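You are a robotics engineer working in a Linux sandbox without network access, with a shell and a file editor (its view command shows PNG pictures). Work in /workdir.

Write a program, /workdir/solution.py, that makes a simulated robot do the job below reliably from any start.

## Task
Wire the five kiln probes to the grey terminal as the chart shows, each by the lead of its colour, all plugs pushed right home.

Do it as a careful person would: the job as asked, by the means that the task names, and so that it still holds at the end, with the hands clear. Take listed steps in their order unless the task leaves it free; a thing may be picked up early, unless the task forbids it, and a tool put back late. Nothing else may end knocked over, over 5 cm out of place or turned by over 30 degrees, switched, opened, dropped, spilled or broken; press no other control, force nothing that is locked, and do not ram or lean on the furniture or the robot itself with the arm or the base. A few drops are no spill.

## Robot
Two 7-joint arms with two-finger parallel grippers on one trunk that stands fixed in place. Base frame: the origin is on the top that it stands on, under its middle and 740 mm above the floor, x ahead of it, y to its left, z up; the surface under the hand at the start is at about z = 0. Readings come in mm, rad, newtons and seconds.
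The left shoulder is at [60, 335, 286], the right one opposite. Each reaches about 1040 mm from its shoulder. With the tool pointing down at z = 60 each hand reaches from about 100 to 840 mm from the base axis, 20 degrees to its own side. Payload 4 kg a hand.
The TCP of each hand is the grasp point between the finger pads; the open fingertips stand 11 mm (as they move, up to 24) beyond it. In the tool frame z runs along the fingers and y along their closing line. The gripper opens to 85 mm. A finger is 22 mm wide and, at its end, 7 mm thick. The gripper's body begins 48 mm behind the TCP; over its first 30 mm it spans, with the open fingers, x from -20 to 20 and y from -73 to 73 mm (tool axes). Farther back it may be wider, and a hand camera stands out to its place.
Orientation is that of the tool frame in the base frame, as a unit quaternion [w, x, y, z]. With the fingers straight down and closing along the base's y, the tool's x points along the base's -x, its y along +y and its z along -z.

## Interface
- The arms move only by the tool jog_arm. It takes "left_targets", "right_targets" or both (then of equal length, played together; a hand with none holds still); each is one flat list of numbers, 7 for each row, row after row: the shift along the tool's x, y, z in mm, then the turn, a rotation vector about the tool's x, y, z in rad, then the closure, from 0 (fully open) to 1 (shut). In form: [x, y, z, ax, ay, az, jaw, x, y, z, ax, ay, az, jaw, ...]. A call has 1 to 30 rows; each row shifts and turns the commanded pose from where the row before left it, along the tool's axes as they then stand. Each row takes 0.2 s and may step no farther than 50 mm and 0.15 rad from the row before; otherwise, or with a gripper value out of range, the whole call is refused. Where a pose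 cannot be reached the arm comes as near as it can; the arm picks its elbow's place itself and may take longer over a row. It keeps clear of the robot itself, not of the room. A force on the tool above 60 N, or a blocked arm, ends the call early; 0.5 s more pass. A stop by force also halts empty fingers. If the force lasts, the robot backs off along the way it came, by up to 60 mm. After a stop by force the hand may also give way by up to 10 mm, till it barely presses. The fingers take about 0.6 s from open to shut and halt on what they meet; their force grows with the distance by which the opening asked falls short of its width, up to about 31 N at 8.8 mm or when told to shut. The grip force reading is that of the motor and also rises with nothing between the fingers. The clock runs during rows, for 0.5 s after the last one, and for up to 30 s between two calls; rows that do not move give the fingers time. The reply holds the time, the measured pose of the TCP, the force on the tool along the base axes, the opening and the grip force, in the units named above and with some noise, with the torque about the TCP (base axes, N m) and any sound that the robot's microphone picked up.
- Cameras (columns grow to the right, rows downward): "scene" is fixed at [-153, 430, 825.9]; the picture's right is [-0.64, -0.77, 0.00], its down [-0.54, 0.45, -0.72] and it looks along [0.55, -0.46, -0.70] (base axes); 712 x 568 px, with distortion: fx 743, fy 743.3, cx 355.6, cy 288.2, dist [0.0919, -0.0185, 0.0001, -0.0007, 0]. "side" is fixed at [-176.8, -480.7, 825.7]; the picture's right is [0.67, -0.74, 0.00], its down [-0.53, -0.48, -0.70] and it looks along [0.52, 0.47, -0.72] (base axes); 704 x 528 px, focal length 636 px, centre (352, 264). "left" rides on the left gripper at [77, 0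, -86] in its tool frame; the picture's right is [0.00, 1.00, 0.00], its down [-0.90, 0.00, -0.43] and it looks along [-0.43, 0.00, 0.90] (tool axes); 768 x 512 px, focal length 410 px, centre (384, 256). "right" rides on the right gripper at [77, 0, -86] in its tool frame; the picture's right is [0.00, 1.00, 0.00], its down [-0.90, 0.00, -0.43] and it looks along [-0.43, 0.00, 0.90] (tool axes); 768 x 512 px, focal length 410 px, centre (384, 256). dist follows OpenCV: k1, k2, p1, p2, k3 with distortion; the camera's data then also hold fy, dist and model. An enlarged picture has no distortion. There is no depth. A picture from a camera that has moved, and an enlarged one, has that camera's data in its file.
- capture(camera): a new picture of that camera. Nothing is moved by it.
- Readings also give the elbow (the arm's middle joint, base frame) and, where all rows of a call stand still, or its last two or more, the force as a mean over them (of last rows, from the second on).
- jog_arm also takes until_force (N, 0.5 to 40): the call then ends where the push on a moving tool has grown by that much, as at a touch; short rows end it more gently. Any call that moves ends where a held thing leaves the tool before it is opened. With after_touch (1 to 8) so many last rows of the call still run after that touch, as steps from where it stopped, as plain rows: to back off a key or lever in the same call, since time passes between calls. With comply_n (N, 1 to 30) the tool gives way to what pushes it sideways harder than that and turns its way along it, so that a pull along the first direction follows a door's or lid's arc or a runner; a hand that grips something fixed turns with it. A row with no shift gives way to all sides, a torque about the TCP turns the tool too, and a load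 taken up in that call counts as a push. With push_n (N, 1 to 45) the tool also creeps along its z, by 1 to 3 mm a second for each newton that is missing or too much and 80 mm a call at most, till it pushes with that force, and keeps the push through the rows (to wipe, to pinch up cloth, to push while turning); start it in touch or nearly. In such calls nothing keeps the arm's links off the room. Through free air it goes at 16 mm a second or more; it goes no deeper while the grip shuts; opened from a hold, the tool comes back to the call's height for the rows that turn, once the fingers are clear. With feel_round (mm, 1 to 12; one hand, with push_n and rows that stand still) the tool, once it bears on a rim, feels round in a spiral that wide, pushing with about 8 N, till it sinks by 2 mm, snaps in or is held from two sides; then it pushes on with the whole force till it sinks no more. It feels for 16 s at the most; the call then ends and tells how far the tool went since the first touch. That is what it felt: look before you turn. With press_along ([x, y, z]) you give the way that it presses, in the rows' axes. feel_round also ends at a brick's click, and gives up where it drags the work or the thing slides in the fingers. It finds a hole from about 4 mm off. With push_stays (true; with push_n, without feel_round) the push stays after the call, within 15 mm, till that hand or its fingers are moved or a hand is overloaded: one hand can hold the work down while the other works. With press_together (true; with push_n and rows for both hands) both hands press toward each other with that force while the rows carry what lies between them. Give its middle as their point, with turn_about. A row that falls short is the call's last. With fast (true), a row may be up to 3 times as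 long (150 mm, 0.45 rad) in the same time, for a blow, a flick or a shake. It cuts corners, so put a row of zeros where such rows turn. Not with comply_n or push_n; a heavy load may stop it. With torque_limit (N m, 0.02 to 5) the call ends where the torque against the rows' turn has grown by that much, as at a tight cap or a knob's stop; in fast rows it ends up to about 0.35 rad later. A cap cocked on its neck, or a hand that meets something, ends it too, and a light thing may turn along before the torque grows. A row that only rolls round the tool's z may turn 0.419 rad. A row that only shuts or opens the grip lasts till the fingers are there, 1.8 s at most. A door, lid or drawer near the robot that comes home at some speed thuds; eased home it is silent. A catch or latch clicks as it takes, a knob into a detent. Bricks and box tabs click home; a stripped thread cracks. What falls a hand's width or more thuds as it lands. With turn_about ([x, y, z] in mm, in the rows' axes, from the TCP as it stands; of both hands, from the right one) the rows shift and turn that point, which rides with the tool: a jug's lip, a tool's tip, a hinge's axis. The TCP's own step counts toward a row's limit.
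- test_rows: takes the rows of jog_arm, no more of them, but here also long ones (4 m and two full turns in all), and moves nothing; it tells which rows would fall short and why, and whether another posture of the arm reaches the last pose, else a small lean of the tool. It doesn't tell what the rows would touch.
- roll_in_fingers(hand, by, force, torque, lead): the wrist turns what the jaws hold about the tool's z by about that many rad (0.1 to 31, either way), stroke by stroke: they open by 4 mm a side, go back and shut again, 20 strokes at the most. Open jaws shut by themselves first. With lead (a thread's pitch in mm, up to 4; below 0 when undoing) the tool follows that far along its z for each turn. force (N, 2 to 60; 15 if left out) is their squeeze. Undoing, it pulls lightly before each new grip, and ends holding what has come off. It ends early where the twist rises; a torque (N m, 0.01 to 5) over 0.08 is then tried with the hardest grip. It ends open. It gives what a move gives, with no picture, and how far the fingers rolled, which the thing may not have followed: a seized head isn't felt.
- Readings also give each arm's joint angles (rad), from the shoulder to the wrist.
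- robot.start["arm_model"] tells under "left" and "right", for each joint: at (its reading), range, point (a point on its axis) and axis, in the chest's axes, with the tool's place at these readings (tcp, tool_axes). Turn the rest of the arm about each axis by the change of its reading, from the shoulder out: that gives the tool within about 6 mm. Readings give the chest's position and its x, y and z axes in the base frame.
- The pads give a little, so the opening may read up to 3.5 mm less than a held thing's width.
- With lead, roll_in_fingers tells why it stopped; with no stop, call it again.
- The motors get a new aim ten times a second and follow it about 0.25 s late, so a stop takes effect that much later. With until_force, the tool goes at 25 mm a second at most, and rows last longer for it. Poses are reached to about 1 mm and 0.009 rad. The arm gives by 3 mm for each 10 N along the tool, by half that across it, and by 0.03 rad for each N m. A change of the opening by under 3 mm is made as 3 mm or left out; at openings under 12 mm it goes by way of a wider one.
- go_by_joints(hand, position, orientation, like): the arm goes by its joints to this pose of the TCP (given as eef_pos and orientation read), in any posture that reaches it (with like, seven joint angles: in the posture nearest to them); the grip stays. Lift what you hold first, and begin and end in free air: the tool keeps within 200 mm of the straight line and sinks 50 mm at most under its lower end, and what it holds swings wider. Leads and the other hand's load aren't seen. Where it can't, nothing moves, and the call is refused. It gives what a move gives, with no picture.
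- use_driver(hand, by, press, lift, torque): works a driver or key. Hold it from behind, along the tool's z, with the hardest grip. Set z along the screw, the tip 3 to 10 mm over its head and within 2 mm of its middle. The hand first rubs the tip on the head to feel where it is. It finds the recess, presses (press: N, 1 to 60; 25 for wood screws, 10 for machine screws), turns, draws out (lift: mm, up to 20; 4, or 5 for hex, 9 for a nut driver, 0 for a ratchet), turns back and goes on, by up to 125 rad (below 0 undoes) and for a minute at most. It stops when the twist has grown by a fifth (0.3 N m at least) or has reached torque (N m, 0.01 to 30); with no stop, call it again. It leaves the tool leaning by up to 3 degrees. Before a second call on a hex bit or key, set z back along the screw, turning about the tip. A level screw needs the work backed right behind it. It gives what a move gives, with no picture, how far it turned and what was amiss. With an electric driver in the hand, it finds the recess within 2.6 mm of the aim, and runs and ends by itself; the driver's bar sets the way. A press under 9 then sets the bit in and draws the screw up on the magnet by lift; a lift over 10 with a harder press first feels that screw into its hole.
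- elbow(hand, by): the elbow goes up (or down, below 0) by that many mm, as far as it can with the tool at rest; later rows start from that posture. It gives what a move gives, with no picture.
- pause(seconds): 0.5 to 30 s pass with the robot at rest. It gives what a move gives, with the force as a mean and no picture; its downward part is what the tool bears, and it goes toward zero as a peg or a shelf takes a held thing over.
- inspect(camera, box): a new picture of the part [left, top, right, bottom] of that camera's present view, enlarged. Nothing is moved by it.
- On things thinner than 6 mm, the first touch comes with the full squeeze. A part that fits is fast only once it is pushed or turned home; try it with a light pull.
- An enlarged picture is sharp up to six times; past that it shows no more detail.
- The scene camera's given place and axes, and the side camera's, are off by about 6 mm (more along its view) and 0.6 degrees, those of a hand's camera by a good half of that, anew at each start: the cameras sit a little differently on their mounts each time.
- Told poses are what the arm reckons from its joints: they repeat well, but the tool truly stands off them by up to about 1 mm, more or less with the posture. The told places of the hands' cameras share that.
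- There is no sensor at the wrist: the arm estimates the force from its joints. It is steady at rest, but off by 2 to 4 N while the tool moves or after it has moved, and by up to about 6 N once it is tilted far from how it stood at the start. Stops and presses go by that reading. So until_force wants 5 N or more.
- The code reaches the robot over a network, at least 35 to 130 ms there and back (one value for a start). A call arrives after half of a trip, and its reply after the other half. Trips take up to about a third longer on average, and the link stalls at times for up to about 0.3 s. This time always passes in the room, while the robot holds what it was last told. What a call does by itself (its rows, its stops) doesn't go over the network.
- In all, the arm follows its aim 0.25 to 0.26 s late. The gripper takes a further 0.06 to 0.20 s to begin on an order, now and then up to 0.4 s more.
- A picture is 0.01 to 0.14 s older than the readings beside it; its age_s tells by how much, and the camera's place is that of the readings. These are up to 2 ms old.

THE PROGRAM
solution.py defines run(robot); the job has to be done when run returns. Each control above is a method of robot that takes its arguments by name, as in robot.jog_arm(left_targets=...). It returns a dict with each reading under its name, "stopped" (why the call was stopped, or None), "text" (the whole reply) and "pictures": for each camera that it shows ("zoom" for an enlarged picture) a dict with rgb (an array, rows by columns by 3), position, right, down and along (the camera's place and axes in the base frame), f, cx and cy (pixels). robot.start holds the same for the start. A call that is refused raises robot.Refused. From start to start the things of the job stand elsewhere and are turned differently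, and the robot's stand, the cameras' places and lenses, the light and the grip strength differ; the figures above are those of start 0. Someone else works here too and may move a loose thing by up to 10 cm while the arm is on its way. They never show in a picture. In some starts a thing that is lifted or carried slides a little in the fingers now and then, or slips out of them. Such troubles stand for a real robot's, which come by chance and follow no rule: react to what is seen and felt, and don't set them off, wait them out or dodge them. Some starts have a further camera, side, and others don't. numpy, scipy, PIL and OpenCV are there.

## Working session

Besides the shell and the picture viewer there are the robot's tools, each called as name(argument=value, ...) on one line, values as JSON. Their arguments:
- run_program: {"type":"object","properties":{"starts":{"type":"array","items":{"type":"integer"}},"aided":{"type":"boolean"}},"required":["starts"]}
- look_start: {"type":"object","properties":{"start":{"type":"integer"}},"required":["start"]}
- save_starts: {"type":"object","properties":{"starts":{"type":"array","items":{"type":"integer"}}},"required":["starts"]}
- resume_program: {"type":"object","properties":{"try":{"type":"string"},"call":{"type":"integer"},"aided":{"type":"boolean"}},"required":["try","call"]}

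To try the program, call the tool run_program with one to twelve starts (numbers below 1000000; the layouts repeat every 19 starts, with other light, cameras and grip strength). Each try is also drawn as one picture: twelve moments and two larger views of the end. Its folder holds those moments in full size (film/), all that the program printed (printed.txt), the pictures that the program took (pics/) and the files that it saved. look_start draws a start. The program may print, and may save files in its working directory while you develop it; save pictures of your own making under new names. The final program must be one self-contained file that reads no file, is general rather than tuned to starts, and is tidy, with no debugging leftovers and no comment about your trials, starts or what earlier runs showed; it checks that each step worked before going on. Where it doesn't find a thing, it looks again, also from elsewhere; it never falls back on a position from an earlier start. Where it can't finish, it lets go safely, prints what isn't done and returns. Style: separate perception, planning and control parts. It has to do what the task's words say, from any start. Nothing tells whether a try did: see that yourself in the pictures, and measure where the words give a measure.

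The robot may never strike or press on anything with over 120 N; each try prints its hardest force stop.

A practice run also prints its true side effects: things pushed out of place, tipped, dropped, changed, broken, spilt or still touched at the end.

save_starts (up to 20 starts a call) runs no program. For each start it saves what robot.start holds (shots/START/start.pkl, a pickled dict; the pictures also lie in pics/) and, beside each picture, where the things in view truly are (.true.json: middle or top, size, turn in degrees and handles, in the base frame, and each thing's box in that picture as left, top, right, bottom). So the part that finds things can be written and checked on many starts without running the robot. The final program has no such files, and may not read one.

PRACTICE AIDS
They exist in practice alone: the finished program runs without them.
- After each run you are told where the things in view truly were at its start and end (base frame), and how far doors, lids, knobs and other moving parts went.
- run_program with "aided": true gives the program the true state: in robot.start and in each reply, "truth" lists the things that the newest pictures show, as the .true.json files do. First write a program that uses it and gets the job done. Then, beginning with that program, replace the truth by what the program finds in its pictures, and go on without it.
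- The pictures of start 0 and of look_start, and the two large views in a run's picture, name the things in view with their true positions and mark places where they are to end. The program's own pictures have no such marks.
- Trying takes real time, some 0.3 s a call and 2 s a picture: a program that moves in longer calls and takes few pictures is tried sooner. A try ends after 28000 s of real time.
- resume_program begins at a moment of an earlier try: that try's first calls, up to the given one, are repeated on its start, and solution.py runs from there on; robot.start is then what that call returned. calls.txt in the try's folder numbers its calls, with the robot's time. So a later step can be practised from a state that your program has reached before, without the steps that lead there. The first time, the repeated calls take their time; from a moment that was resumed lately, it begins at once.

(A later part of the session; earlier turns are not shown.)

```bash
cd /workdir && cat src/f_held.py src/g_plan.py src/h_hand.py
```

```text
# ---------------------------------------------------------------------------
# Perception: the plug in the hand
# ---------------------------------------------------------------------------

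@dataclass
class Hold:
    """How a plug sits in the pads: its shoulder ahead of and below the TCP, and its pin's rise."""
    ahead: float
    below: float
    rise: float = 0.0
    support: float = 0.0


def held_points(holds, points):
    """The tool-frame places of points given along, beside and above a held plug's shoulder."""
    forward, upward = np.moveaxis(place(points[:, ::2], holds[..., :2] * (1, -1), holds[..., 2]), -1, 0)
    return np.stack([-forward, np.broadcast_to(points[:, 1], forward.shape), -upward], axis=-1)


def plug_outline():
    """Pieces of the edges that a held plug shows to the camera behind it."""
    def arc(along, radius, first, last, count=9):
        turns = np.radians(np.linspace(first, last, count))
        return np.stack([along + 0 * turns, radius * np.sin(turns), radius * np.cos(turns)], axis=-1)

    tip = PIN_LENGTH - PIN_RADIUS
    turns = np.radians(np.linspace(-80, 80, 11))
    nose = np.stack([0.7 * np.cos(turns), np.sin(turns), 0.7 * np.cos(turns)], axis=-1) * PIN_RADIUS + (tip, 0, 0)
    rear, neck = -BARREL_LENGTH, -BARREL_LENGTH - SLEEVE_LENGTH
    lines = [nose, arc(0, BARREL_RADIUS, -60, 60, 13), arc(rear, BARREL_RADIUS, -135, 135, 19)]
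    for side in SIDES.values():
        lines.append(np.linspace((9, side * PIN_RADIUS, 0), (tip, side * PIN_RADIUS, 0), 5))
        lines.append(np.linspace((rear - 4, side * 3.6, 0), (neck, side * 3.0, 0), 4))
    return line_pieces(*lines)


def find_hold(view, expected):
    """Fits the plug's outline to an enlarged picture of the pads."""
    starts, ends = plug_outline()
    usual = np.array([expected.ahead, expected.below, expected.rise])

    def rating(edges, holds):
        strain = (((holds - usual) / (8, 2.2, 0.3)) ** 2).sum(axis=-1)
        return edges.support(held_points(holds, starts), held_points(holds, ends)) - 0.05 * np.sqrt(strain + 0.1)

    rough, sharp = Edges(view, 3.0), Edges(view, 1.5)
    trials = usual + grid(np.arange(-14, 12.1, 0.5), np.arange(-5, 5.1, 1.0), np.radians(np.arange(-15, 30.1, 1.5)))
    seeds = trials[np.argsort(-rating(rough, trials))[:40:8]]
    best, support = max((climb(lambda hold: rating(sharp, hold), seed, [0.4, 0.4, 0.01]) for seed in seeds),
                        key=lambda result: result[1])
    return Hold(*best, support)


# ---------------------------------------------------------------------------
# Planning
# ---------------------------------------------------------------------------

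@dataclass(frozen=True)
class Grip:
    """A way to take a plug that lies on the table."""
    name: str
    along: float        # where on the plug the pads go
    depth: float        # how far beyond the TCP the plug's axis then is
    gap: float          # the opening on the way down
    widths: tuple       # between which openings the plug is truly held
    turns: tuple        # the tool's yaw against the plug's, in degrees
    pitches: tuple      # the tool's lean, in degrees
    asides: tuple       # how far the pads may stand off the plug's axis
    slide: float        # how far to draw the plug along itself, out from under cables
    free: tuple         # the stretch of the plug that no cable may lie on
    cost: float


BY_BARREL = Grip("barrel", -20, 19.5, 24, (12.5, 16.5), (0, 180), (0,), (0,), -35, (-34, -5), 0.0)
BY_ENDS = Grip("ends", -15, 23.0, 42, (26, 32.5), (90, -90), (0, -20, -40), (0, -5, 5), 0, (-46, 16), 0.2)
BY_NECK = Grip("neck", -44, 19.5, 18, (0.5, 9), (0, 180), (0,), (0,), -70, (-58, -31), 0.6)
BY_PIN = Grip("pin", 16, 19.5, 18, (2, 8), (0, 180), (0,), (0,), 70, (2, 30), 0.7)
BY_CABLE = Grip("cable", -15, 15.0, 18, (0.5, 7), (0,), (0,), (0,), 0, (-29, -1), 3.5)
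PLUG_GRIPS = (BY_BARREL, BY_ENDS, BY_NECK, BY_PIN)
USUAL_HOLD = Hold(-BY_BARREL.along, BY_BARREL.depth)

TRAVEL_HEIGHT = 130.0
STANDOFF = 15.0
NEAR_FACE = 125.0


@dataclass
class Step:
    """One plug taken by one hand: into a socket, or with none, to a better place on the table."""
    hand: str
    plug: Plug
    grip: Grip
    turn: float
    pitch: float
    aside: float
    socket: Socket = None
    risk: float = 0.0
    cost: float = 0.0

    @property
    def key(self):
        return self.plug.colour, self.grip.name, self.hand

    def pose(self, slide=0.0):
        yaw = wrist_yaw(SIDES[self.hand], self.plug.yaw + self.turn)
        spot = at_height(self.plug.at(self.grip.along + slide, self.aside), BARREL_RADIUS)
        return np.array([*(spot - self.grip.depth * tool_axes(yaw, self.pitch)[:, 2]), yaw, self.pitch])


def lifted(pose, height=TRAVEL_HEIGHT):
    return np.array([pose[0], pose[1], max(pose[2], height), *pose[3:]])


def backed_off(pose, length):
    """The pose with the tool drawn back along its fingers."""
    return np.array([*(pose[:3] - length * tool_axes(*pose[3:])[:, 2]), *pose[3:]])


def socket_pose(mouth, hold, gap):
    """The pose in which a held plug points at a socket, its pin's tip that far from it."""
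    pitch = -np.sign(hold.rise) * max(abs(hold.rise) - np.radians(2), 0.0)
    tip = held_points(np.array([hold.ahead, hold.below, hold.rise]), np.array([[PIN_LENGTH, 0.0, 0.0]]))[0]
    return np.array([*(at_height(mouth, SOCKET_HEIGHT) - gap * FORWARD - tool_axes(0.0, pitch) @ tip), 0.0, pitch])


def wrist_offset(side, pose):
    return pose[:3] - WRIST_LENGTH * tool_axes(*pose[3:])[:, 2] - np.multiply(SHOULDER, (1, side, 1))


def in_reach(side, pose, margin=0.0):
    stretch = np.linalg.norm(wrist_offset(side, pose))
    return WRIST_REACH[0] + margin < stretch < WRIST_REACH[1] - margin and abs(side * pose[3] - WRIST_MIDDLE) < WRIST_SWING


def route(side, start, goal):
    """Poses from start to goal, raised where the wrist would come too near to the shoulder."""
    poses = np.linspace(start, goal, 9)[1:]
    rises = np.zeros(len(poses))
    for k, pose in enumerate(poses[:-1]):
        offset = wrist_offset(side, pose)
        rises[k] = max(np.sqrt(max((WRIST_REACH[0] + 5) ** 2 - offset[:2] @ offset[:2], 0.0)) - max(offset[2], 0.0), 0.0)
    poses[:, 2] += rises
    return list(poses) if rises.any() else [np.array(goal, float)]


@lru_cache(maxsize=None)
def gripper_points(gap):
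    """Points all through the fingers, the gripper's body and its camera, in the tool's frame."""
    tip, pad = tip_length(gap), gap / 2
    depths = (-100, -80, -65, -20, -15, tip - 6, tip)
    widths = (38, 22, 20, 19, 12, 11, 11)
    spans = (67, 67, 67, pad + 29, pad + 13, pad + 12.5, pad + PAD_THICKNESS)
    points = [at_height(rectangle(50, 105, -25, 25, 8), -60)]
    for z in np.arange(tip, depths[0], -6.0):
        width, span = np.interp(z, depths, widths), np.interp(z, depths, spans)
        points.append(at_height(rectangle(-width, width, -span, span, 8), z))
    return np.vstack(points)


def hits_row(row, pose, gap):
    """Whether the hand, come down to this pose, would meet a case or a plug in one."""
    x, y, z = (gripper_points(gap) @ tool_axes(*pose[3:]).T + pose[:3]).T
    hit = (x > row.face - 3) & (y > row.ends[0]) & (y < row.ends[1]) & (z < CASE_HEIGHT + 4)
    for socket in row.filled():
        hit |= (x > row.face - 55) & (np.abs(y - socket.xy[1]) < 12) & (z < SOCKET_HEIGHT + 12)
    return hit.any()


def grip_risk(step, plugs, row):
    """A cost for what lies on the plug or where the fingers go; infinite if the grip can't be made."""
    plug, grip, pose = step.plug, step.grip, step.pose()
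    if not in_reach(SIDES[step.hand], pose) or hits_row(row, pose, grip.gap):
        return np.inf
    pad = rectangle(-PAD_HALF_WIDTH, PAD_HALF_WIDTH, grip.widths[1] / 2 + 2, grip.gap / 2 + PAD_THICKNESS, 2.0)
    zone = place(np.vstack([pad, -pad]), plug.at(grip.along, step.aside), pose[3])
    risk = 4.0 * np.clip((plug.cover(*grip.free) - 0.3) / 0.3, 0, 1)
    for other in plugs:
        if 14 < distance(other.middle, plug.middle) < 150:
            spine, radii = other.spine()
            room = (distance(zone[:, None], spine) - radii).min(axis=0)
            tall = radii > PIN_RADIUS if grip is BY_ENDS else radii > 0
            risk += 3.0 * np.clip(1 - room[tall].min() / 3, 0, 1)
    if grip is not BY_ENDS:
        hanging = any(distance(socket.xy, plug.middle) < 150 for socket in row.filled())
        risk += (5.0 if hanging else 1.5) * plug.table.read(plug.table.clutter, zone).mean()
    return risk


def can_slide(step, row):
    pose = step.pose(step.grip.slide)
    return in_reach(SIDES[step.hand], pose) and not hits_row(row, pose, step.grip.widths[1])


def stands_before(plug, socket):
    """Whether a cable hanging from that socket would be in the way of taking this plug."""
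    return socket.xy[0] - plug.middle[0] < NEAR_FACE and abs(socket.xy[1] - plug.middle[1]) < 80


def socket_cost(step, socket, plugs, row):
    """A cost for taking the plug to that socket: curls in its cable, dragging, and plugs hemmed in."""
    side, plug = SIDES[step.hand], step.plug
    if not in_reach(side, socket_pose(socket.xy, USUAL_HOLD, -PIN_LENGTH)):
        return np.inf
    partner = next(other for other in row.of(plug.colour) if other is not socket)
    outer = np.sign(socket.xy[1] - partner.xy[1])
    cost = 0.8 * (side != outer) + 4.0 * max(abs(step.pose()[3]) / np.pi - 0.75, 0.0)
    for other in plugs:
        if other is not plug:
            cost += 2.0 * stands_before(other, socket)
            if other.colour == plug.colour:
                cost += 4.0 * (np.sign(plug.xy[1] - other.xy[1]) != outer)
                cost += 0.003 * max(distance(other.middle, socket.xy) - CABLE_LENGTH, 0.0)
    return cost


def ways_to_take(plug, grips, plugs, row, setbacks):
    """Every way in which a hand could take the plug with one of these grips."""
    for hand, grip in product(SIDES, grips):
        for turn, pitch, aside in product(np.radians(grip.turns), np.radians(grip.pitches), grip.asides):
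            step = Step(hand, plug, grip, turn, pitch, aside)
            step.risk = grip_risk(step, plugs, row)
            step.cost = step.risk + 1.5 * setbacks[step.key]
            if step.cost < np.inf:
                yield step


def moving_cost(step, row):
    """A cost for taking the plug that way only to lay it elsewhere."""
    _, y, _, yaw, pitch = step.pose()
    cost = 1.6 + step.grip.cost + 0.5 * abs(pitch) + 0.02 * abs(step.aside) + 0.15 * abs(yaw)
    cost += 0.001 * max(-SIDES[step.hand] * y, 0.0)
    return cost + 2.0 * (step.grip in (BY_NECK, BY_PIN) and not can_slide(step, row))


def plug_steps(plugs, row, setbacks):
    """All that could be done with the plugs. Those near the cases and those of a lead half done go first."""
    steps = []
    for plug in plugs:
        room = row.face - plug.middle[0]
        urgency = 0.003 * room - 2.0 * (room < NEAR_FACE) - 1.8 * any(socket.filled for socket in row.of(plug.colour))
        ways = list(ways_to_take(plug, PLUG_GRIPS, plugs, row, setbacks))
        ready = False
        for step, socket in product(ways, row.of(plug.colour)):
            if step.grip is BY_BARREL and step.turn == 0 and not socket.filled:
                cost = step.cost + socket_cost(step, socket, plugs, row)
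                ready |= step.cost < 1.2 and cost < np.inf and abs(step.pose()[3]) < np.pi
                steps.append(replace(step, socket=socket, cost=cost + urgency))
        needless = 5.0 * (ready and room > NEAR_FACE) + 1.0 * ready + 0.7 * setbacks[plug.colour]
        steps += [replace(step, cost=step.cost + moving_cost(step, row) + urgency + needless) for step in ways]
    return [step for step in steps if step.cost < np.inf]


def cable_steps(tables, plugs, row, setbacks):
    """Ways to take an unfinished lead by its cable, best near a loose end, so as to draw that into the open."""
    steps = []
    for colour in {socket.colour for socket in row.empty()}:
        ends = [plug.middle for plug in plugs if plug.colour == colour]
        fixed = [socket.xy for socket in row.of(colour) if socket.filled]
        for piece in (piece for table in tables for piece in table.stretches(colour)):
            if all(distance(piece.middle, xy) > 120 for xy in fixed):
                if len(ends + fixed) == 2:
                    remote = min(distance(piece.middle, xy) for xy in ends)
                else:
                    remote = CABLE_LENGTH - max((distance(piece.middle, xy) for xy in ends + fixed), default=0.0)
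                steps += [replace(step, cost=step.cost + moving_cost(step, row) + 0.01 * remote)
                          for step in ways_to_take(piece, [BY_CABLE], plugs, row, setbacks)]
    return steps


def haul_goal(side, pose):
    """Where to take a cable that is held in this pose, away from the cases."""
    goals = [pose + (-back, -side * inward, 0, 0, 0) for back, inward in product((150, 100, 50), (0, 80, 160))]
    return next((goal for goal in goals if goal[0] > 120 and in_reach(side, goal)), pose)


def free_place(step, start, tables, plugs, row):
    """The step's plug, now with its shoulder at start, as it should be laid down to be easily taken."""
    plug = step.plug
    poses = grid(*[np.arange(-225, 226, 15.0)] * 2, np.radians((-50, -25, 0, 25, 50))) + (*start, plug.yaw)
    poses = poses[(np.abs(poses[:, 1] - np.mean(row.ends)) < 520) & (poses[:, 0] > 130) & (poses[:, 0] < row.face - 80)]
    lengthwise = (poses[:, :2] - start) @ heading(plug.yaw)
    zone = place(rectangle(-55, 35, -24, 24, 3.0), poses[:, :2], poses[:, 2])
    cost = 6 * np.max([table.read(table.clutter, zone) for table in tables], axis=0).mean(axis=1)
    cost += 0.03 * np.maximum(zone[..., 0].max(axis=1) - 24 - (row.face - NEAR_FACE - 10), 0)
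    cost += 0.004 * distance(poses[:, :2], start) + 0.5 * np.abs(poses[:, 2] - plug.yaw)
    cost += 0.005 * np.abs(lengthwise) + 0.01 * np.maximum(np.abs(poses[:, 1]) - 430, 0)
    cost += 2.0 * (distance(poses[:, :2], plug.xy) < 40)
    for other in plugs:
        if distance(other.middle, plug.middle) > 14:
            cost += 0.05 * np.maximum(70 - distance(poses[:, :2], other.xy), 0)
    for socket in row.of(plug.colour):
        if socket.filled:
            cost += 0.05 * np.maximum(distance(poses[:, :2], socket.xy - (40, 0)) - (CABLE_LENGTH - 25), 0)
    for pose in poses[np.argsort(cost)]:
        laid = replace(plug, xy=pose[:2], yaw=pose[2])
        put = replace(step, plug=laid, pitch=0.0).pose()
        takers = [hand for hand, side in SIDES.items() if side * wrap(laid.yaw) > -0.3
                  and in_reach(side, Step(hand, laid, BY_BARREL, 0.0, 0.0, 0.0).pose(), margin=35)]
        if takers and in_reach(SIDES[step.hand], put, margin=5) and abs(put[3] - step.pose()[3]) < np.pi:
            return laid
    return plug


# ---------------------------------------------------------------------------
# Control: hands
# ---------------------------------------------------------------------------

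class Setback(Exception):
    """A step didn't work."""


class Hand:
    """An arm with its gripper and camera. A pose is (x, y, z, yaw, pitch) of the TCP."""

    def __init__(self, robot, name):
        self.robot, self.name, self.side = robot, name, SIDES[name]
        self.parking = np.array([500.0, self.side * 460.0, 380.0, self.side * 1.0, 0.0])
        self.gap = FULL_OPENING
        self.read(robot.start)
        self.mount = Mount(robot.start["pictures"][name], self.tcp, self.axes)

    def read(self, reply):
        self.tcp = np.array(reply[f"{self.name}_eef_pos"], float)
        self.axes = axes_of(reply[f"{self.name}_orientation"])
        self.opening = reply[f"{self.name}_opening"]
        self.joints = reply[f"{self.name}_joint angles"]
        self.stopped = reply["stopped"]
        self.snapped = "heard: snap" in reply["text"]

    @property
    def pose(self):
        yaw = wrist_yaw(self.side, bearing(self.axes[:, 1]) - np.pi / 2)
        return np.array([*self.tcp, yaw, np.arctan2(self.axes[:2, 2] @ heading(yaw), -self.axes[2, 2])])

    def is_at(self, pose):
        miss = self.pose - pose
        return np.linalg.norm(miss[:3]) < 8 and np.linalg.norm(miss[3:]) < 0.06

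    def holds(self, grip):
        return self.gap == 0 and grip.widths[0] < self.opening < grip.widths[1]

    def row(self, shift=(0.0, 0.0, 0.0), turn=(0.0, 0.0, 0.0)):
        return [*map(float, shift), *map(float, turn), 1.0 - self.gap / FULL_OPENING]

    def rows_through(self, poses, stride=45.0, swing=0.135):
        """Rows that take the tool from where it is through the poses."""
        rows, last, axes = [], self.pose, self.axes
        lean = Rotation.from_matrix(axes.T @ tool_axes(*last[3:])).as_rotvec()
        if np.linalg.norm(lean) > 0.012:
            count = int(np.linalg.norm(lean) / swing) + 1
            rows, axes = [self.row(turn=lean / count)] * count, tool_axes(*last[3:])
        for goal in np.array(poses, float):
            change = goal - last
            count = int(max(np.linalg.norm(change[:3]) / stride, np.linalg.norm(change[3:]) / swing)) + 1
            for pose in np.linspace(last, goal, count + 1)[1:]:
                turned = tool_axes(*pose[3:])
                rows.append(self.row(change[:3] @ axes / count, Rotation.from_matrix(axes.T @ turned).as_rotvec()))
                axes = turned
            last = goal
        return rows

    def can_follow(self, poses, other):
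        """Whether the arm can go through the poses once the other one has made way, by the robot's own test."""
        away = other.rows_through([other.parking], stride=1000.0, swing=1.5)
        own = [self.row()] * len(away) + self.rows_through(poses, stride=1000.0, swing=1.5)
        return "fall short" not in self.robot.test_rows(**next(calls({self: own, other: away})))["text"]

    def move(self, *poses, stride=45.0):
        """Goes through the poses. A stray cable that slips from the fingers only interrupts it."""
        goal = poses[-1]
        for _ in range(3):
            play({self: self.rows_through(poses, stride)})
            if "left the tool" not in (self.stopped or "") or self.opening < 0.5:
                break
            poses = [pose for pose in poses if distance(pose[:3], goal[:3]) <= distance(self.tcp, goal[:3])]
        if self.stopped or not self.is_at(goal):
            raise Setback("the arm didn't get there")

    def shift(self, vector):
        count = int(np.linalg.norm(vector) / 20) + 1
        play({self: [self.row(np.dot(vector, self.axes) / count)] * count})

    def press(self, vector, force):
        """Goes gently along the vector and tells whether it met that force on the way."""
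        count = min(int(np.linalg.norm(vector) / 4) + 1, MOST_ROWS)
        play({self: [self.row(np.dot(vector, self.axes) / count)] * count}, until_force=force)
        return bool(self.stopped)

    def grip(self, gap):
        self.gap = gap
        play({self: [self.row()]})

    def go_easy(self, pose):
        """Goes to a pose in free air by the joints, in a posture that leaves them all room to turn."""
        orientation = np.roll(Rotation.from_matrix(tool_axes(*pose[3:])).as_quat(), 1)
        with suppress(self.robot.Refused):
            self.read(self.robot.go_by_joints(hand=self.name, position=[float(v) for v in pose[:3]],
                                              orientation=orientation.tolist(), like=list(EASY_JOINTS)))

    def view(self, picture):
        return View(picture, self.mount, self.opening)

    def look(self):
        return self.view(self.robot.capture(camera=self.name)["pictures"][self.name])

    def zoom(self, box):
        return self.view(self.robot.inspect(camera=self.name, box=box)["pictures"]["zoom"])

    def zoom_on(self, points):
        return self.zoom(self.mount.box_round((np.asarray(points) - self.tcp) @ self.axes))


def calls(rows):
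    """The arguments of the calls that hold the rows of one hand, or of both together."""
    length = max(map(len, rows.values()))
    rows = {hand: own + [hand.row()] * (length - len(own)) for hand, own in rows.items()}
    for first in range(0, length, MOST_ROWS):
        yield {f"{hand.name}_targets": sum(own[first:first + MOST_ROWS], []) for hand, own in rows.items()}


def play(rows, **options):
    for targets in calls(rows):
        reply = next(iter(rows)).robot.jog_arm(**targets, **options)
        for hand in rows:
            hand.read(reply)
        if reply["stopped"] or "out of reach" in reply["text"]:
            break


def travel(goals):
    """Takes empty hands up and over to their goals, together if that works, else one by one."""
    def rows(hand):
        top = lifted(hand.pose)
        rising = [top] if hand.tcp[2] < TRAVEL_HEIGHT - 5 else []
        return hand.rows_through(rising + route(hand.side, top, np.array(goals[hand], float)))

    play({hand: rows(hand) for hand in goals})
    for hand, goal in goals.items():
        if not hand.is_at(goal):
            play({hand: rows(hand)})
```

```bash
cd /workdir && cat src/i_job.py devhooks.py dev.py build.sh show.sh
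```

```text
# ---------------------------------------------------------------------------
# Control: handling a plug
# ---------------------------------------------------------------------------

TOUCH, RIM_FORCE, SEAT_FORCES, PROOF_FORCE = 6, 8, (25, 30, 35), 18
RIM_SEARCH = ((0, 0), (0, 2.5), (0, -2.5), (2.5, 0), (-2.5, 0), (0, 5), (0, -5))
RELEASE_GAP = 28.0
CASE_CLEARANCE = 16.5


def pick_up(hand, step, row):
    """Takes the plug, draws it out from under what may lie on it and lifts it. Gives the hold by the barrel."""
    pose = step.pose()
    above = backed_off(pose, 18)
    hand.gap = step.grip.gap
    hand.move(lifted(above, hand.tcp[2] - 10), above, stride=30)
    if hand.press(pose[:3] - hand.tcp, TOUCH):
        hand.shift(-1.5 * hand.axes[:, 2])
    hand.grip(0)
    if not hand.holds(step.grip):
        hand.grip(step.grip.gap)
        raise Setback("the fingers missed it")
    hold = Hold((step.plug.xy - hand.tcp[:2]) @ heading(step.plug.yaw), hand.tcp[2] - BARREL_RADIUS)
    out = step.pose(step.grip.slide) if can_slide(step, row) else pose
    hand.move(lifted(out, out[2] + 12), lifted(out), stride=25)
    return hold


def carry(hand, grip, goal):
    hand.move(*route(hand.side, hand.pose, lifted(goal)), goal, stride=32)
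    if not hand.holds(grip):
        raise Setback("it slipped out of the fingers")


def set_down(hand, height, gap):
    if hand.press((height - hand.tcp[2]) * UP, TOUCH):
        hand.shift(1.5 * UP)
    hand.grip(gap)


def lay_down(hand, step):
    """Lays the held plug where the step has it."""
    pose = step.pose()
    carry(hand, step.grip, lifted(pose, pose[2] + 20))
    set_down(hand, pose[2] + (3 if step.grip is BY_ENDS else 0.5), step.grip.gap)


def haul(hand):
    """Draws the held cable away from the cases, as far as it comes freely, and lays it down."""
    low = hand.pose
    low[2] = TIP_SHUT + 6
    hand.press(haul_goal(hand.side, low)[:3] + 30 * UP - hand.tcp, TOUCH)
    set_down(hand, low[2], BY_CABLE.gap)


def line_up(hand, socket, expected):
    """Looks at the held plug and the socket before it. Gives the socket's mouth and the hold."""
    view = hand.zoom_on(grid((-STANDOFF - 82, 10), (-22, 22), (-6, 6)) + at_height(socket.xy, SOCKET_HEIGHT))
    hold = find_hold(view, expected)
    if hold.support < 0.3 or not (13 < hold.ahead < 28 and hold.below < TIP_SHUT - 0.5 and abs(hold.rise) < 0.16):
        raise Setback("it sits badly in the fingers")
    spots = socket_spots(view, socket.xy - 9, socket.xy + 9)
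    return max(spots, key=lambda spot: spot[1])[0] if spots else socket.xy, hold


def enter(hand, mouth, hold):
    """Puts the pin's tip into the socket, feeling round it if it meets the rim."""
    for aside, higher in RIM_SEARCH:
        start = socket_pose(mouth, hold, 6) + (0, aside, higher, 0, 0)
        hand.move(start, stride=10)
        if not hand.press(16 * FORWARD, RIM_FORCE) or hand.tcp[0] - start[0] > 12:
            return
        hand.shift(-6 * FORWARD)
    raise Setback("the pin found no way in")


def seat(hand, face, snapped=False):
    """Pushes the held plug in till it has snapped and goes no farther, and lets go.

    If it slides so far in the fingers that they may bear on the case, they take it again farther back.
    """
    for force in SEAT_FORCES:
        for push in (force, PROOF_FORCE):
            firm = hand.press((face + 12 - hand.tcp[0]) * FORWARD, push)
            snapped |= hand.snapped
            if not firm:
                hand.shift(-10 * FORWARD)
        if not hand.holds(BY_BARREL):
            raise Setback("it slipped out of the fingers")
        if snapped and face - hand.tcp[0] > CASE_CLEARANCE:
            break
        hand.grip(BY_BARREL.gap)
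        hand.shift(min(face - 23 - hand.tcp[0], -1.0) * FORWARD)
        hand.grip(0)
    if not snapped:
        raise Setback("it didn't snap home")
    hand.grip(RELEASE_GAP)


def plug_in(hand, socket, hold):
    carry(hand, BY_BARREL, socket_pose(socket.xy, hold, STANDOFF))
    mouth, hold = line_up(hand, socket, hold)
    enter(hand, mouth, hold)
    seat(hand, mouth[0])
    socket.filled = True


def let_go(hand, row):
    """Sets down whatever the hand still holds, clear of the cases."""
    if hand.gap > 0:
        return
    if hand.opening > 0.5 and hand.tcp[2] > 45:
        if hand.tcp[2] < TRAVEL_HEIGHT - 20 and row.face - hand.tcp[0] < 65:
            hand.shift((row.face - 65 - hand.tcp[0]) * FORWARD)
        spot = hand.pose
        spot[2], spot[4] = BARREL_RADIUS + (BY_ENDS.depth + 3 if hand.opening > 20 else BY_BARREL.depth), 0.0
        if row.face - spot[0] < NEAR_FACE or not in_reach(hand.side, spot):
            spot = haul_goal(hand.side, spot)
        play({hand: hand.rows_through([lifted(spot, hand.tcp[2]), lifted(spot, 60)], stride=30)})
        set_down(hand, spot[2], hand.opening + 12)
    else:
        hand.grip(max(hand.opening + 12, BY_BARREL.gap))


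# ---------------------------------------------------------------------------
# Control: the job
# ---------------------------------------------------------------------------

MOST_STEPS, MOST_CHECKS = 60, 4


class Job:
    def __init__(self, robot):
        self.robot = robot
        self.hands = {name: Hand(robot, name) for name in SIDES}
        self.row = None
        self.setbacks = Counter()
        self.close_looks = []

    def other(self, hand):
        return next(other for other in self.hands.values() if other is not hand)

    def stand(self, x, y, spread, z, pitch):
        """Holds the open hands side by side over the table."""
        travel({hand: (x, y + hand.side * spread, z, 0.0, np.radians(pitch)) for hand in self.hands.values()})
        if any(hand.gap < FULL_OPENING for hand in self.hands.values()):
            for hand in self.hands.values():
                hand.gap = FULL_OPENING
            play({hand: [hand.row()] for hand in self.hands.values()})
        return self.hands.values()

    def send(self, hand, pose):
        """Takes one hand to a pose and the other out of its way."""
        travel({self.other(hand): self.other(hand).parking, hand: pose})
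        return hand.is_at(pose)

    def prepare(self):
        """Takes the working posture and finds out where the hand cameras truly sit."""
        for hand in self.hands.values():
            first = hand.view(self.robot.start["pictures"][hand.name])
            hand.go_easy((380, hand.side * 200, 350, 0, 0))
            hand.mount.error = mount_error([first, hand.look()])

    def locate_terminal(self):
        for x, spread, z, pitch in ((290, 120, 290, 22), (350, 220, 300, 28), (280, 250, 330, 12)):
            for hand in self.stand(x, 0, spread, z, pitch):
                terminal = find_terminal(hand.look())
                if terminal is not None:
                    return terminal
        raise Setback("the terminal wasn't found")

    def read_sockets(self, terminal, spread):
        sockets = []
        for hand in self.stand(max(terminal[0] - 150, 280), terminal[1], spread, 275, 25):
            for stretch in ((-40, spread - 40), (spread - 90, spread + 210)):
                low, high = sorted(terminal[1] + hand.side * np.array(stretch))
                view = hand.zoom_on(grid([terminal[0]], (low, high), (20, 100)))
                sockets += find_sockets(view, terminal, low, high)
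        return sockets

    def read_wiring(self, terminal, aside, pitch):
        hand = self.hands["left" if terminal[1] + aside > 0 else "right"]
        self.send(hand, (terminal[0] - 70, terminal[1] + aside, 400, 0.0, np.radians(pitch)))
        view = hand.look()
        bars = find_bars(view, terminal[0])
        return read_chart(hand.zoom(box_round_bars(view, bars)), terminal[0]) if bars else None

    def study(self):
        """Finds all sockets and, from the chart, the colour of the lead for each."""
        terminal = self.locate_terminal()
        sockets = []
        for spread, aside, pitch in ((210, 0, 37), (280, -120, 43), (160, 120, 32), (240, -60, 48)):
            fresh = self.read_sockets(terminal, spread)
            sockets = [socket for k, socket in enumerate(fresh + sockets)
                       if all(distance(socket.xy, other.xy) > 20 for other in (fresh + sockets)[:k])]
            chart = self.read_wiring(terminal, aside, pitch)
            named = chart and match_labels(chart, sockets)
            if named:
                self.row = Row(named)
                return
        raise Setback("the chart and the sockets' labels couldn't be matched")

    def map_table(self, back, spread, z, pitch):
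        """Maps the table from both hands, whose arms are first unwound if they need it."""
        tables = []
        for hand in self.stand(self.row.face - back, 0, spread, z, pitch):
            if distance(hand.joints[:3], EASY_JOINTS[:3]) > 1.2:
                hand.go_easy((self.row.face - back, hand.side * spread, z, 0, np.radians(pitch)))
            tables.append(TableMap(hand.look(), (30, -700), (self.row.face, 700), 1.0, self.row.hides))
        return tables

    def feasible(self, step):
        hand, pose = self.hands[step.hand], step.pose()
        path = [*route(hand.side, hand.pose, lifted(pose)), pose, lifted(pose)]
        if step.socket:
            before, home = (socket_pose(step.socket.xy, USUAL_HOLD, gap) for gap in (STANDOFF, -PIN_LENGTH))
            path += [*route(hand.side, lifted(pose), lifted(before)), before, home]
        return hand.can_follow(path, self.other(hand))

    def best(self, steps):
        return next(filter(self.feasible, sorted(steps, key=lambda step: step.cost)[:15]), None)

    def choose(self):
        """The best next step, with the maps and plugs behind it. Missing plugs are sought from other places."""
        tables = []
        for viewpoint in ((25, 200, 420, -26), (0, 290, 330, -35), (60, 110, 330, -12)):
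            tables += self.map_table(*viewpoint)
            plugs = loose_plugs(tables, self.close_looks, self.row)
            steps = plug_steps(plugs, self.row, self.setbacks)
            if len(plugs) == len(self.row.empty()) or any(step.cost < 3 for step in steps):
                break
        step = self.best(step for step in steps if step.cost < 5)
        if not step:
            steps = [step for step in steps if step.cost >= 5]
            step = self.best(steps + cable_steps(tables[:2], plugs, self.row, self.setbacks))
        return step, tables, plugs

    def look_closely(self, hand, step):
        """The step, set right by a picture from just over its plug, or None if that asks for another step."""
        pose, aim = step.pose(), step.plug
        if not self.send(hand, backed_off(pose, (TRAVEL_HEIGHT - pose[2]) / np.cos(pose[4]))):
            raise Setback("the arm didn't get there")
        table = TableMap(hand.look(), aim.middle - 100, aim.middle + 100, 0.5, self.row.hides)
        self.close_looks.append(table)
        plugs = [plug for colour in COLOURS for plug in table.plugs(colour)]
        for plug in table.stretches(aim.colour) if step.grip is BY_CABLE else plugs:
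            if plug.colour == aim.colour and distance(plug.middle, aim.middle) < 30 and abs(wrap(plug.yaw - aim.yaw)) < 0.7:
                seen = replace(step, plug=plug)
                risk = grip_risk(seen, [other for other in plugs if other.score > 0.5], self.row)
                if abs(seen.pose()[3] - pose[3]) < 0.8 and risk < step.risk + len(self.close_looks) + 0.5:
                    return seen
        return None

    def make(self, step, tables, plugs):
        hand, colour = self.hands[step.hand], step.plug.colour
        try:
            seen = self.look_closely(hand, step)
            if not seen:
                self.setbacks[step.key] += 0.3
                return
            self.close_looks = []
            hold = pick_up(hand, seen, self.row)
            if step.socket:
                plug_in(hand, step.socket, hold)
                self.setbacks = Counter({key: count for key, count in self.setbacks.items() if colour not in key})
            elif step.grip is BY_CABLE:
                haul(hand)
            else:
                self.setbacks[colour] += 1
                start = seen.plug.at(step.grip.slide * can_slide(seen, self.row))
                lay_down(hand, replace(seen, plug=free_place(seen, start, tables, plugs, self.row), pitch=0.0))
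        except (Setback, self.robot.Refused) as setback:
            print(f"The {colour} plug needs another try: {setback}.")
            self.setbacks[step.key] += 1
            let_go(hand, self.row)

    def check(self):
        """Looks down on the sockets. Notes plugs that are out, presses in those that stand proud."""
        middle, face = np.mean(self.row.ends), self.row.face
        gaps = {}
        for ahead, spread in ((20, 190), (55, 120), (0, 250)):
            if len(gaps) == len(self.row.filled()):
                break
            for hand in self.stand(face + ahead, middle, spread, 300, -20):
                sockets = [socket for socket in self.row.filled() if hand.side * (socket.xy[1] - middle) >= 0]
                ends = barrel_ends(hand.look(), sockets, face)
                usual = np.median(list(ends.values())) if len(ends) > 2 else BARREL_LENGTH
                gaps = {socket: end - usual for socket, end in ends.items()} | gaps
        for socket in self.row.filled():
            socket.filled = socket in gaps
        proud = [socket for socket, gap in gaps.items() if gap > 2.5]
        for socket in proud:
            self.press_in(socket, gaps[socket])
        return not proud and not self.row.empty()

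    def press_in(self, socket, gap):
        hand = self.hands["left" if socket.xy[1] > 0 else "right"]
        pose = socket_pose(socket.xy, USUAL_HOLD, gap - PIN_LENGTH)
        try:
            self.send(hand, lifted(pose))
            hand.gap = RELEASE_GAP
            hand.move(lifted(pose), lifted(pose, pose[2] + 18), stride=20)
            hand.press(pose[:3] - hand.tcp, TOUCH)
            hand.grip(0)
            if hand.holds(BY_BARREL):
                seat(hand, socket.xy[0], snapped=True)
        except Setback as setback:
            print(f"The {socket.colour} plug couldn't be pressed in: {setback}.")
        hand.grip(RELEASE_GAP)

    def wire(self):
        checks = 0
        for _ in range(MOST_STEPS):
            step, tables, plugs = self.choose() if self.row.empty() else (None, [], [])
            if step:
                self.make(step, tables, plugs)
                continue
            if self.check():
                return
            checks += 1
            self.close_looks = []
            if checks == MOST_CHECKS:
                break
        missing = [f"the {socket.colour} lead isn't in at the {'terminal' if socket.on_terminal else 'probe'}"
                   for socket in self.row.empty()]
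        raise Setback(", ".join(missing) or "a plug still seems to stand proud")

    def give_up(self):
        with suppress(self.robot.Refused):
            for hand in self.hands.values():
                let_go(hand, self.row)
            self.stand(380, 0, 200, 350, 0)


def run(robot):
    job = Job(robot)
    try:
        job.prepare()
        job.study()
        job.wire()
        print("All five probes are wired.")
    except (Setback, robot.Refused) as trouble:
        print(f"Not done: {trouble}.")
        job.give_up()


# ======================= development hooks =======================
import time as _time, pickle as _pickle, builtins as _b
_log = open("log.txt", "w")
_T0 = _time.time()
_state = {"t": 0.0, "n": 0, "truth": None}
def log(*a):
    _log.write(f"[{_state['t']:6.1f} {_time.time()-_T0:5.0f}] " + " ".join(np.array2string(x, precision=2, suppress_small=True, max_line_width=200) if isinstance(x, np.ndarray) else str(x) for x in a) + "\n"); _log.flush()
class Spy:
    def __init__(s, robot):
        s._r = robot; s.start = robot.start; s.Refused = robot.Refused; s.calls = 0; s.hands = {}
    def __getattr__(s, name):
        f = getattr(s._r, name)
        def g(**kw):
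            try: r = f(**kw)
            except s.Refused as e:
                log("REFUSED", name, e); raise
            s.calls += 1
            if r.get("time_s") is not None: _state["t"] = r["time_s"]
            if r.get("truth") is not None: _state["truth"] = r["truth"]
            if name in ("capture", "inspect"):
                _state["n"] += 1
                p = list(r["pictures"].values())[0]
                h = s.hands.get(kw["camera"])
                d = {k: v for k, v in p.items() if k != "rgb"}
                d["png"] = cv2.imencode(".png", p["rgb"][..., ::-1])[1].tobytes()
                _pickle.dump({"pic": d, "hand": kw["camera"], "truth": r.get("truth"), "mount": h and vars(h.mount), "opening": h and h.opening}, open(f"p{_state['n']:03d}.pkl", "wb"))
                log(f"#{s.calls} PIC p{_state['n']:03d}", name, kw)
            elif name == "test_rows":
                if "fall short" in r["text"] or not _state.setdefault("tr", []):
                    _state.setdefault("tr", []).append(1)
                if "fall short" in r["text"] or _state["tr"] == [1] and not _state["tr"].append(1): log(f"#{s.calls} test_rows", r["text"][:200].replace("\n", " "))
            else:
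                hs = [h for h in ("left", "right") if h + "_targets" in kw or kw.get("hand") == h]
                o = {k: v for k, v in kw.items() if not k.endswith("_targets") and name == "jog_arm"}
                extra = [l for l in r["text"].split("\n") if "heard" in l or "felt" in l or "short" in l]
                for h in hs:
                    ax = axes_of(r[h + "_orientation"]); yaw = bearing(ax[:, 1]) - np.pi / 2
                    log(f"#{s.calls}  ", name[:3], h[0], len(kw.get(h + "_targets", [])) // 7, o or "", r[h + "_eef_pos"], "yaw %.1f pitch %.1f" % (np.degrees(wrap(yaw)), np.degrees(np.arctan2(ax[:2, 2] @ heading(yaw), -ax[2, 2]))), "F", r[h + "_force"], "op", r[h + "_opening"], r[h + "_grasp_force"], "q", np.array(r[h + "_joint angles"]), (r["stopped"] or "")[:60].replace("the force on the tool changed", "force"), [e for e in extra if h in e or "hand" not in e] or "")
            return r
        return g
_hand_init = Hand.__init__
def _init(self, robot, name):
    _hand_init(self, robot, name); robot.hands[name] = self
Hand.__init__ = _init
def _true_rel(hand, colour=None):
    T = [t for t in (_state["truth"] or []) if t["name"].endswith("plug") and (colour is None or t["name"].startswith(colour))]
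    if not T: return ""
    t = min(T, key=lambda t: distance(hand.tcp, t["centre"]))
    return f"TRUE {t['name']} {t['centre']} rel {(hand.axes.T @ (t['centre'] - hand.tcp)).round(1)} tilt {t['tilt']}"
_make = Job.make
def _m(self, step, tables, plugs):
    log("STEP", step.hand, step.plug.colour, step.grip.name, "at", step.plug.xy.round(), "yaw %.0f turn %.0f pitch %.0f aside %.0f" % (*np.degrees([step.plug.yaw, step.turn, step.pitch]), step.aside), "->", step.socket and step.socket.xy.round(), "cost %.2f risk %.2f p%03d" % (step.cost, step.risk, _state["n"]), "| seen", " ".join(f"{p.colour}({p.xy[0]:.0f},{p.xy[1]:.0f},{np.degrees(p.yaw):.0f};{p.score:.1f})" for p in plugs))
    _make(self, step, tables, plugs)
Job.make = _m
_lc = Job.look_closely
def _l(self, hand, step):
    s = _lc(self, hand, step)
    if s: log("CLOSE", s.plug.xy, "yaw %.0f score %.2f" % (np.degrees(s.plug.yaw), s.plug.score), _true_rel(hand, s.plug.colour))
    else: log("CLOSE none", f"p{_state['n']:03d}", " ".join(f"{p.colour}({p.xy[0]:.0f},{p.xy[1]:.0f},{np.degrees(p.yaw):.0f};{p.score:.1f})" for c in COLOURS for p in self.close_looks[-1].plugs(c)))
    return s
Job.look_closely = _l
_fh = find_hold
def find_hold(view, expected):
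    h = _fh(view, expected); log("HOLD %.1f %.1f %.1f sup %.2f prior %.1f %.1f p%03d" % (h.ahead, h.below, np.degrees(h.rise), h.support, expected.ahead, expected.below, _state["n"])); return h
_lu = line_up
def line_up(hand, socket, e):
    m, h = _lu(hand, socket, e); log("MOUTH", m, "was", socket.xy, _true_rel(hand, socket.colour)); return m, h
_fp = free_place
def free_place(*a):
    p = _fp(*a); log("PLACE", p.xy, "yaw %.0f" % np.degrees(p.yaw)); return p
_be = barrel_ends
def barrel_ends(view, sockets, face):
    e = _be(view, sockets, face); log("CHECK", f"p{_state['n']:03d}", [(s.colour, float(e.get(s, -1))) for s in sockets]); return e
_ri = Row.__init__
def _r(self, sockets):
    _ri(self, sockets); log("ROW", self.face, [(s.colour, *s.xy.round(1).tolist()) for s in sockets])
Row.__init__ = _r
def print(*a): log("PRINT", *a); _b.print(*a)
_run = run
def run(robot):
    try: _run(Spy(robot))
    except Exception:
        import traceback; log(traceback.format_exc()); raise
import pickle, glob, json, time
import numpy as np, cv2
from mont import mont
exec(''.join(open(f).read() for f in sorted(glob.glob('/workdir/src/[a-y]_*.py'))))
def start_mount(s,h):
    st=pickle.load(open(f'/workdir/shots/{s}/start.pkl','rb'))
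    return Mount(st['pictures'][h],np.array(st[h+'_eef_pos']),axes_of(st[h+'_orientation'])),st
def pic(f):
    return list(pickle.load(open(f,'rb'))['pictures'].values())[0]
def bgr(a): return np.clip(a,0,255).astype(np.uint8)[...,::-1].copy()
def load(f):
    d=pickle.load(open(f,'rb')); p=dict(d['pic']); p['rgb']=cv2.imdecode(np.frombuffer(p['png'],np.uint8),1)[...,::-1]
    m=Mount.__new__(Mount); m.__dict__.update(d['mount'])
    v=View(p,m,d['opening']); v.truth=d['truth']; v.hand=d['hand']; v.opening=d['opening']; v.mount=m; v.pic=p
    return v
def L(run,n): return load(f'/workdir/runs/{run}/p{n:03d}.pkl')

def tplugs(T):
    out=[]
    for t in T:
        if t['name'].endswith('plug'):
            lead=[l for l in T if l['name']==t['name'].replace('plug','lead')]
            c=np.array(t['centre'],float)
            if lead:
                e=min(lead[0]['corners'],key=lambda q:np.linalg.norm(c-q)); d=(c-e)[:2]
            else: d=np.array([0,np.sign(c[1])])
            y=np.radians(t['yaw']+90); d=heading(y)*np.sign(heading(y)@d)
            out.append((t['name'].split()[0],c,d))
    return out
RUNS7=sorted(r.split('/')[-1] for r in glob.glob('/workdir/runs/007_*'))
FACE7=dict(zip(RUNS7,[(460,100),(410,50),(460,-100),(460,0),(460,0),(460,-100),(360,50),(410,-50),(460,50),(460,-100)]))
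#!/bin/bash
# build.sh final | dev [extra files]
cd /workdir
if [ "$1" = final ]; then cat src/[a-y]_*.py > solution.py; else shift; cat src/[a-y]_*.py "$@" devhooks.py > solution.py; fi
python3 -m py_compile solution.py && wc -l solution.py
#!/bin/bash
# show.sh run [width]
grep -E 'STEP|CLOSE|PRINT|HOLD|PLACE|CHECK|REFUSED|short|Traceback|Error|NOTE' runs/$1/log.txt | sed -E 's/\| seen.*//; s/would fall short: row [0-9, ]+//; s/out of reach, approached as far as the arm can: row [0-9, ]+//; s/; another posture of the arm reaches the last pose//' | cut -c1-${2:-200}
```

```bash
cd /workdir && cat t5.py t7.py t8.py sv.py; ls runs runs/008* | head -80; nproc
```

```text
from dev import *
def log(*a): print(*a)
for r in RUNS7:
    f,ty=FACE7[r]
    S=[Socket(np.array([f,ty+y],float),1,None,abs(y)<130,c) for c,y in (('red',347),('yellow',273),('green',198),('blue',-321),('black',-217),('red',50),('yellow',0),('green',100),('blue',-50),('black',-100))]
    row=Row(S); t=time.time()
    tables=[TableMap(L(r,n),(30,-650),(f,650),1.0,row.hides) for n in (3,4)]
    plugs=[p for c in COLOURS for p in distinct([p for tb in tables for p in tb.plugs(c)])[:2]]
    t1=time.time(); steps=sorted(plug_steps(plugs,row,Counter()),key=lambda s:s.cost); t2=time.time()
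    print(r,len(plugs),len(steps),round(t1-t,2),round(t2-t1,2))
    seen=set()
    for s in steps:
        if id(s.plug) in seen: continue
        seen.add(id(s.plug))
        pl='' if s.socket else free_place(s,s.plug.at(s.grip.slide),tables,plugs,row)
        if len(seen)<3 or not s.socket: print('    ',len(seen),s.hand,s.plug.colour,s.grip.name,s.plug.xy.round(),np.degrees([s.turn,s.pitch]),s.aside,s.socket and s.socket.xy,round(s.cost,2),pl and (pl.xy.round(),round(np.degrees(pl.yaw))))
    if len(seen)<10: print('   NO STEP',[(p.colour,p.xy) for p in plugs if id(p) not in seen])
import sys
from dev import *
PAL=np.array([(0,0,255),(0,220,220),(0,200,0),(255,80,0),(160,160,160)],np.float32)
def showmap(v,mid,half=60,cell=0.5,k=1.5):
    T=TableMap(v,mid-100,mid+100,cell)
    pts=at_height(mesh(mid-100,mid+100,cell),7.5)
    a=bgr(v.sample(pts)); b=np.clip(np.stack([T.shares[c] for c in COLOURS],-1)@PAL,0,255).astype(np.uint8)
    P=[p for c in COLOURS for p in T.plugs(c)]
    for p in P:
        q=place(np.array([(0,7.5),(0,-7.5),(-30,-7.5),(-30,7.5),(0,7.5),(0,0),(30,0)]),p.xy,p.yaw)
        for im in (a,b): cv2.polylines(im,[((q-T.low)/cell*16)[:,::-1].astype(np.int32)],False,(255,0,255),1,cv2.LINE_AA,4)
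        print('  ',p.colour,p.xy.round(1),round(np.degrees(p.yaw)),round(p.score,2),'cover %.2f'%p.cover(-32,-2))
    c=int((100-half)/cell); return cv2.resize(np.hstack([a[c:-c,c:-c][::-1,::-1],b[c:-c,c:-c][::-1,::-1]]),None,fx=k,fy=k)
if __name__=='__main__':
    ims=[]
    for r,n,m in (('008_start23',12,(340,-315)),('008_start23',29,(440,-271)),('008_start23',63,(338,-320)),('008_start23',66,(342,-320)),('008_start22',27,(266,-9)),('008_start0',20,(425,220))):
        print(r,n); ims.append(showmap(L(r,n),np.array(m,float)))
    mont(ims,2,'view/a.png')
from dev import *
import glob
import sys
B=[];S=[];C=[]
for f in sorted(glob.glob('runs/00[78]_*/p*.pkl')):
    d=pickle.load(open(f,'rb'))
    if d['pic']['f']>500 or not d['truth']: continue
    v=load(f)
    close=v.origin[2]<300
    if not close and np.random.rand()>0.3: continue
    for col,c,dr in tplugs(v.truth):
        if c[2]>9 or not v.shows(c) or (close and distance(c[:2],v.tcp[:2])>60) or c[0]>400: continue
        T=TableMap.__new__(TableMap); T.cell=0.5; T.low=c[:2]-60
        pts=at_height(mesh(c[:2]-60,c[:2]+60,0.5),7.5); rgb=v.sample(pts); seen=v.shows(pts)
        tint=(rgb/T.bare_table(rgb,seen)).astype(np.float32)
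        yaw=bearing(dr)
        if col=='black': B.append((close,T.read(tint,place(rectangle(-20,0,-5,5,1),c[:2],yaw))))
        else:
            s=T.read(tint,place(np.vstack([rectangle(-22,2,10,16,1),rectangle(-22,2,-16,-10,1)]),c[:2],yaw)); S.append((close,s))
pickle.dump((B,S),open('view/bs.pkl','wb'))
im=np.full((500,1400,3),255,np.uint8)
for k,close in enumerate((True,False)):
  for D,colr in ((S,(0,128,255)),(B,(0,0,0))):
    X=np.vstack([s for c,s in D if c==close]); X=X[np.random.rand(len(X))<12000/len(X)]
    lv=X.mean(1); b=(X[:,2]-X[:,0])/(lv+0.1)
    for x,y in zip(lv,b):
        if 0<x<1.1 and abs(y)<0.6: im[int(250-y*400),int(700*k+x*600)]=colr
  for g in np.arange(0,1.1,.1): cv2.line(im,(int(700*k+g*600),245),(int(700*k+g*600),255),(255,0,0))
  for g in np.arange(-.5,.6,.1): cv2.line(im,(700*k,int(250-g*400)),(700*k+10,int(250-g*400)),(255,0,0))
cv2.imwrite('view/a.png',im); print(len(B),len(S))
# sv.py run n n n ... : montage of saved pictures (upright)
import sys
from dev import *
run=sys.argv[1]; ims=[]
for a in sys.argv[2:]:
    r,n=(a.split(':') if ':' in a else (run,a))
    v=L(r,int(n)); im=bgr(v.rgb)[::-1,::-1].copy()
    k=min(640/im.shape[1],520/im.shape[0]); im=cv2.resize(im,None,fx=k,fy=k,interpolation=cv2.INTER_AREA)
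    cv2.putText(im,a,(5,20),0,0.6,(255,0,255),2); ims.append(im)
mont(ims,3 if len(ims)!=4 else 2,'view/a.png',1.0)
runs:
002_start0
003_start0
004_start0
005_start0
005_start12
005_start18
005_start2
006_start1
006_start3
006_start4
006_start5
006_start7
006_start8
007_start21
007_start22
007_start23
007_start25
007_start28
007_start30
007_start31
007_start32
007_start33
007_start37
008_start0
008_start22
008_start23
008_start31
009_start0
009_start22
009_start23

runs/008_start0:
calls.txt
film
film.png
log.txt
p001.pkl
p002.pkl
p003.pkl
p004.pkl
p005.pkl
p006.pkl
p007.pkl
p008.pkl
p009.pkl
p010.pkl
p011.pkl
p012.pkl
p013.pkl
p014.pkl
p015.pkl
p016.pkl
p017.pkl
p018.pkl
p019.pkl
p020.pkl
p021.pkl
p022.pkl
p023.pkl
p024.pkl
p025.pkl
p026.pkl
p027.pkl
p028.pkl
p029.pkl
p030.pkl
p031.pkl
p032.pkl
p033.pkl
p034.pkl
p035.pkl
p036.pkl
p037.pkl
p038.pkl
p039.pkl
p040.pkl
p041.pkl
p042.pkl
p043.pkl
2
```

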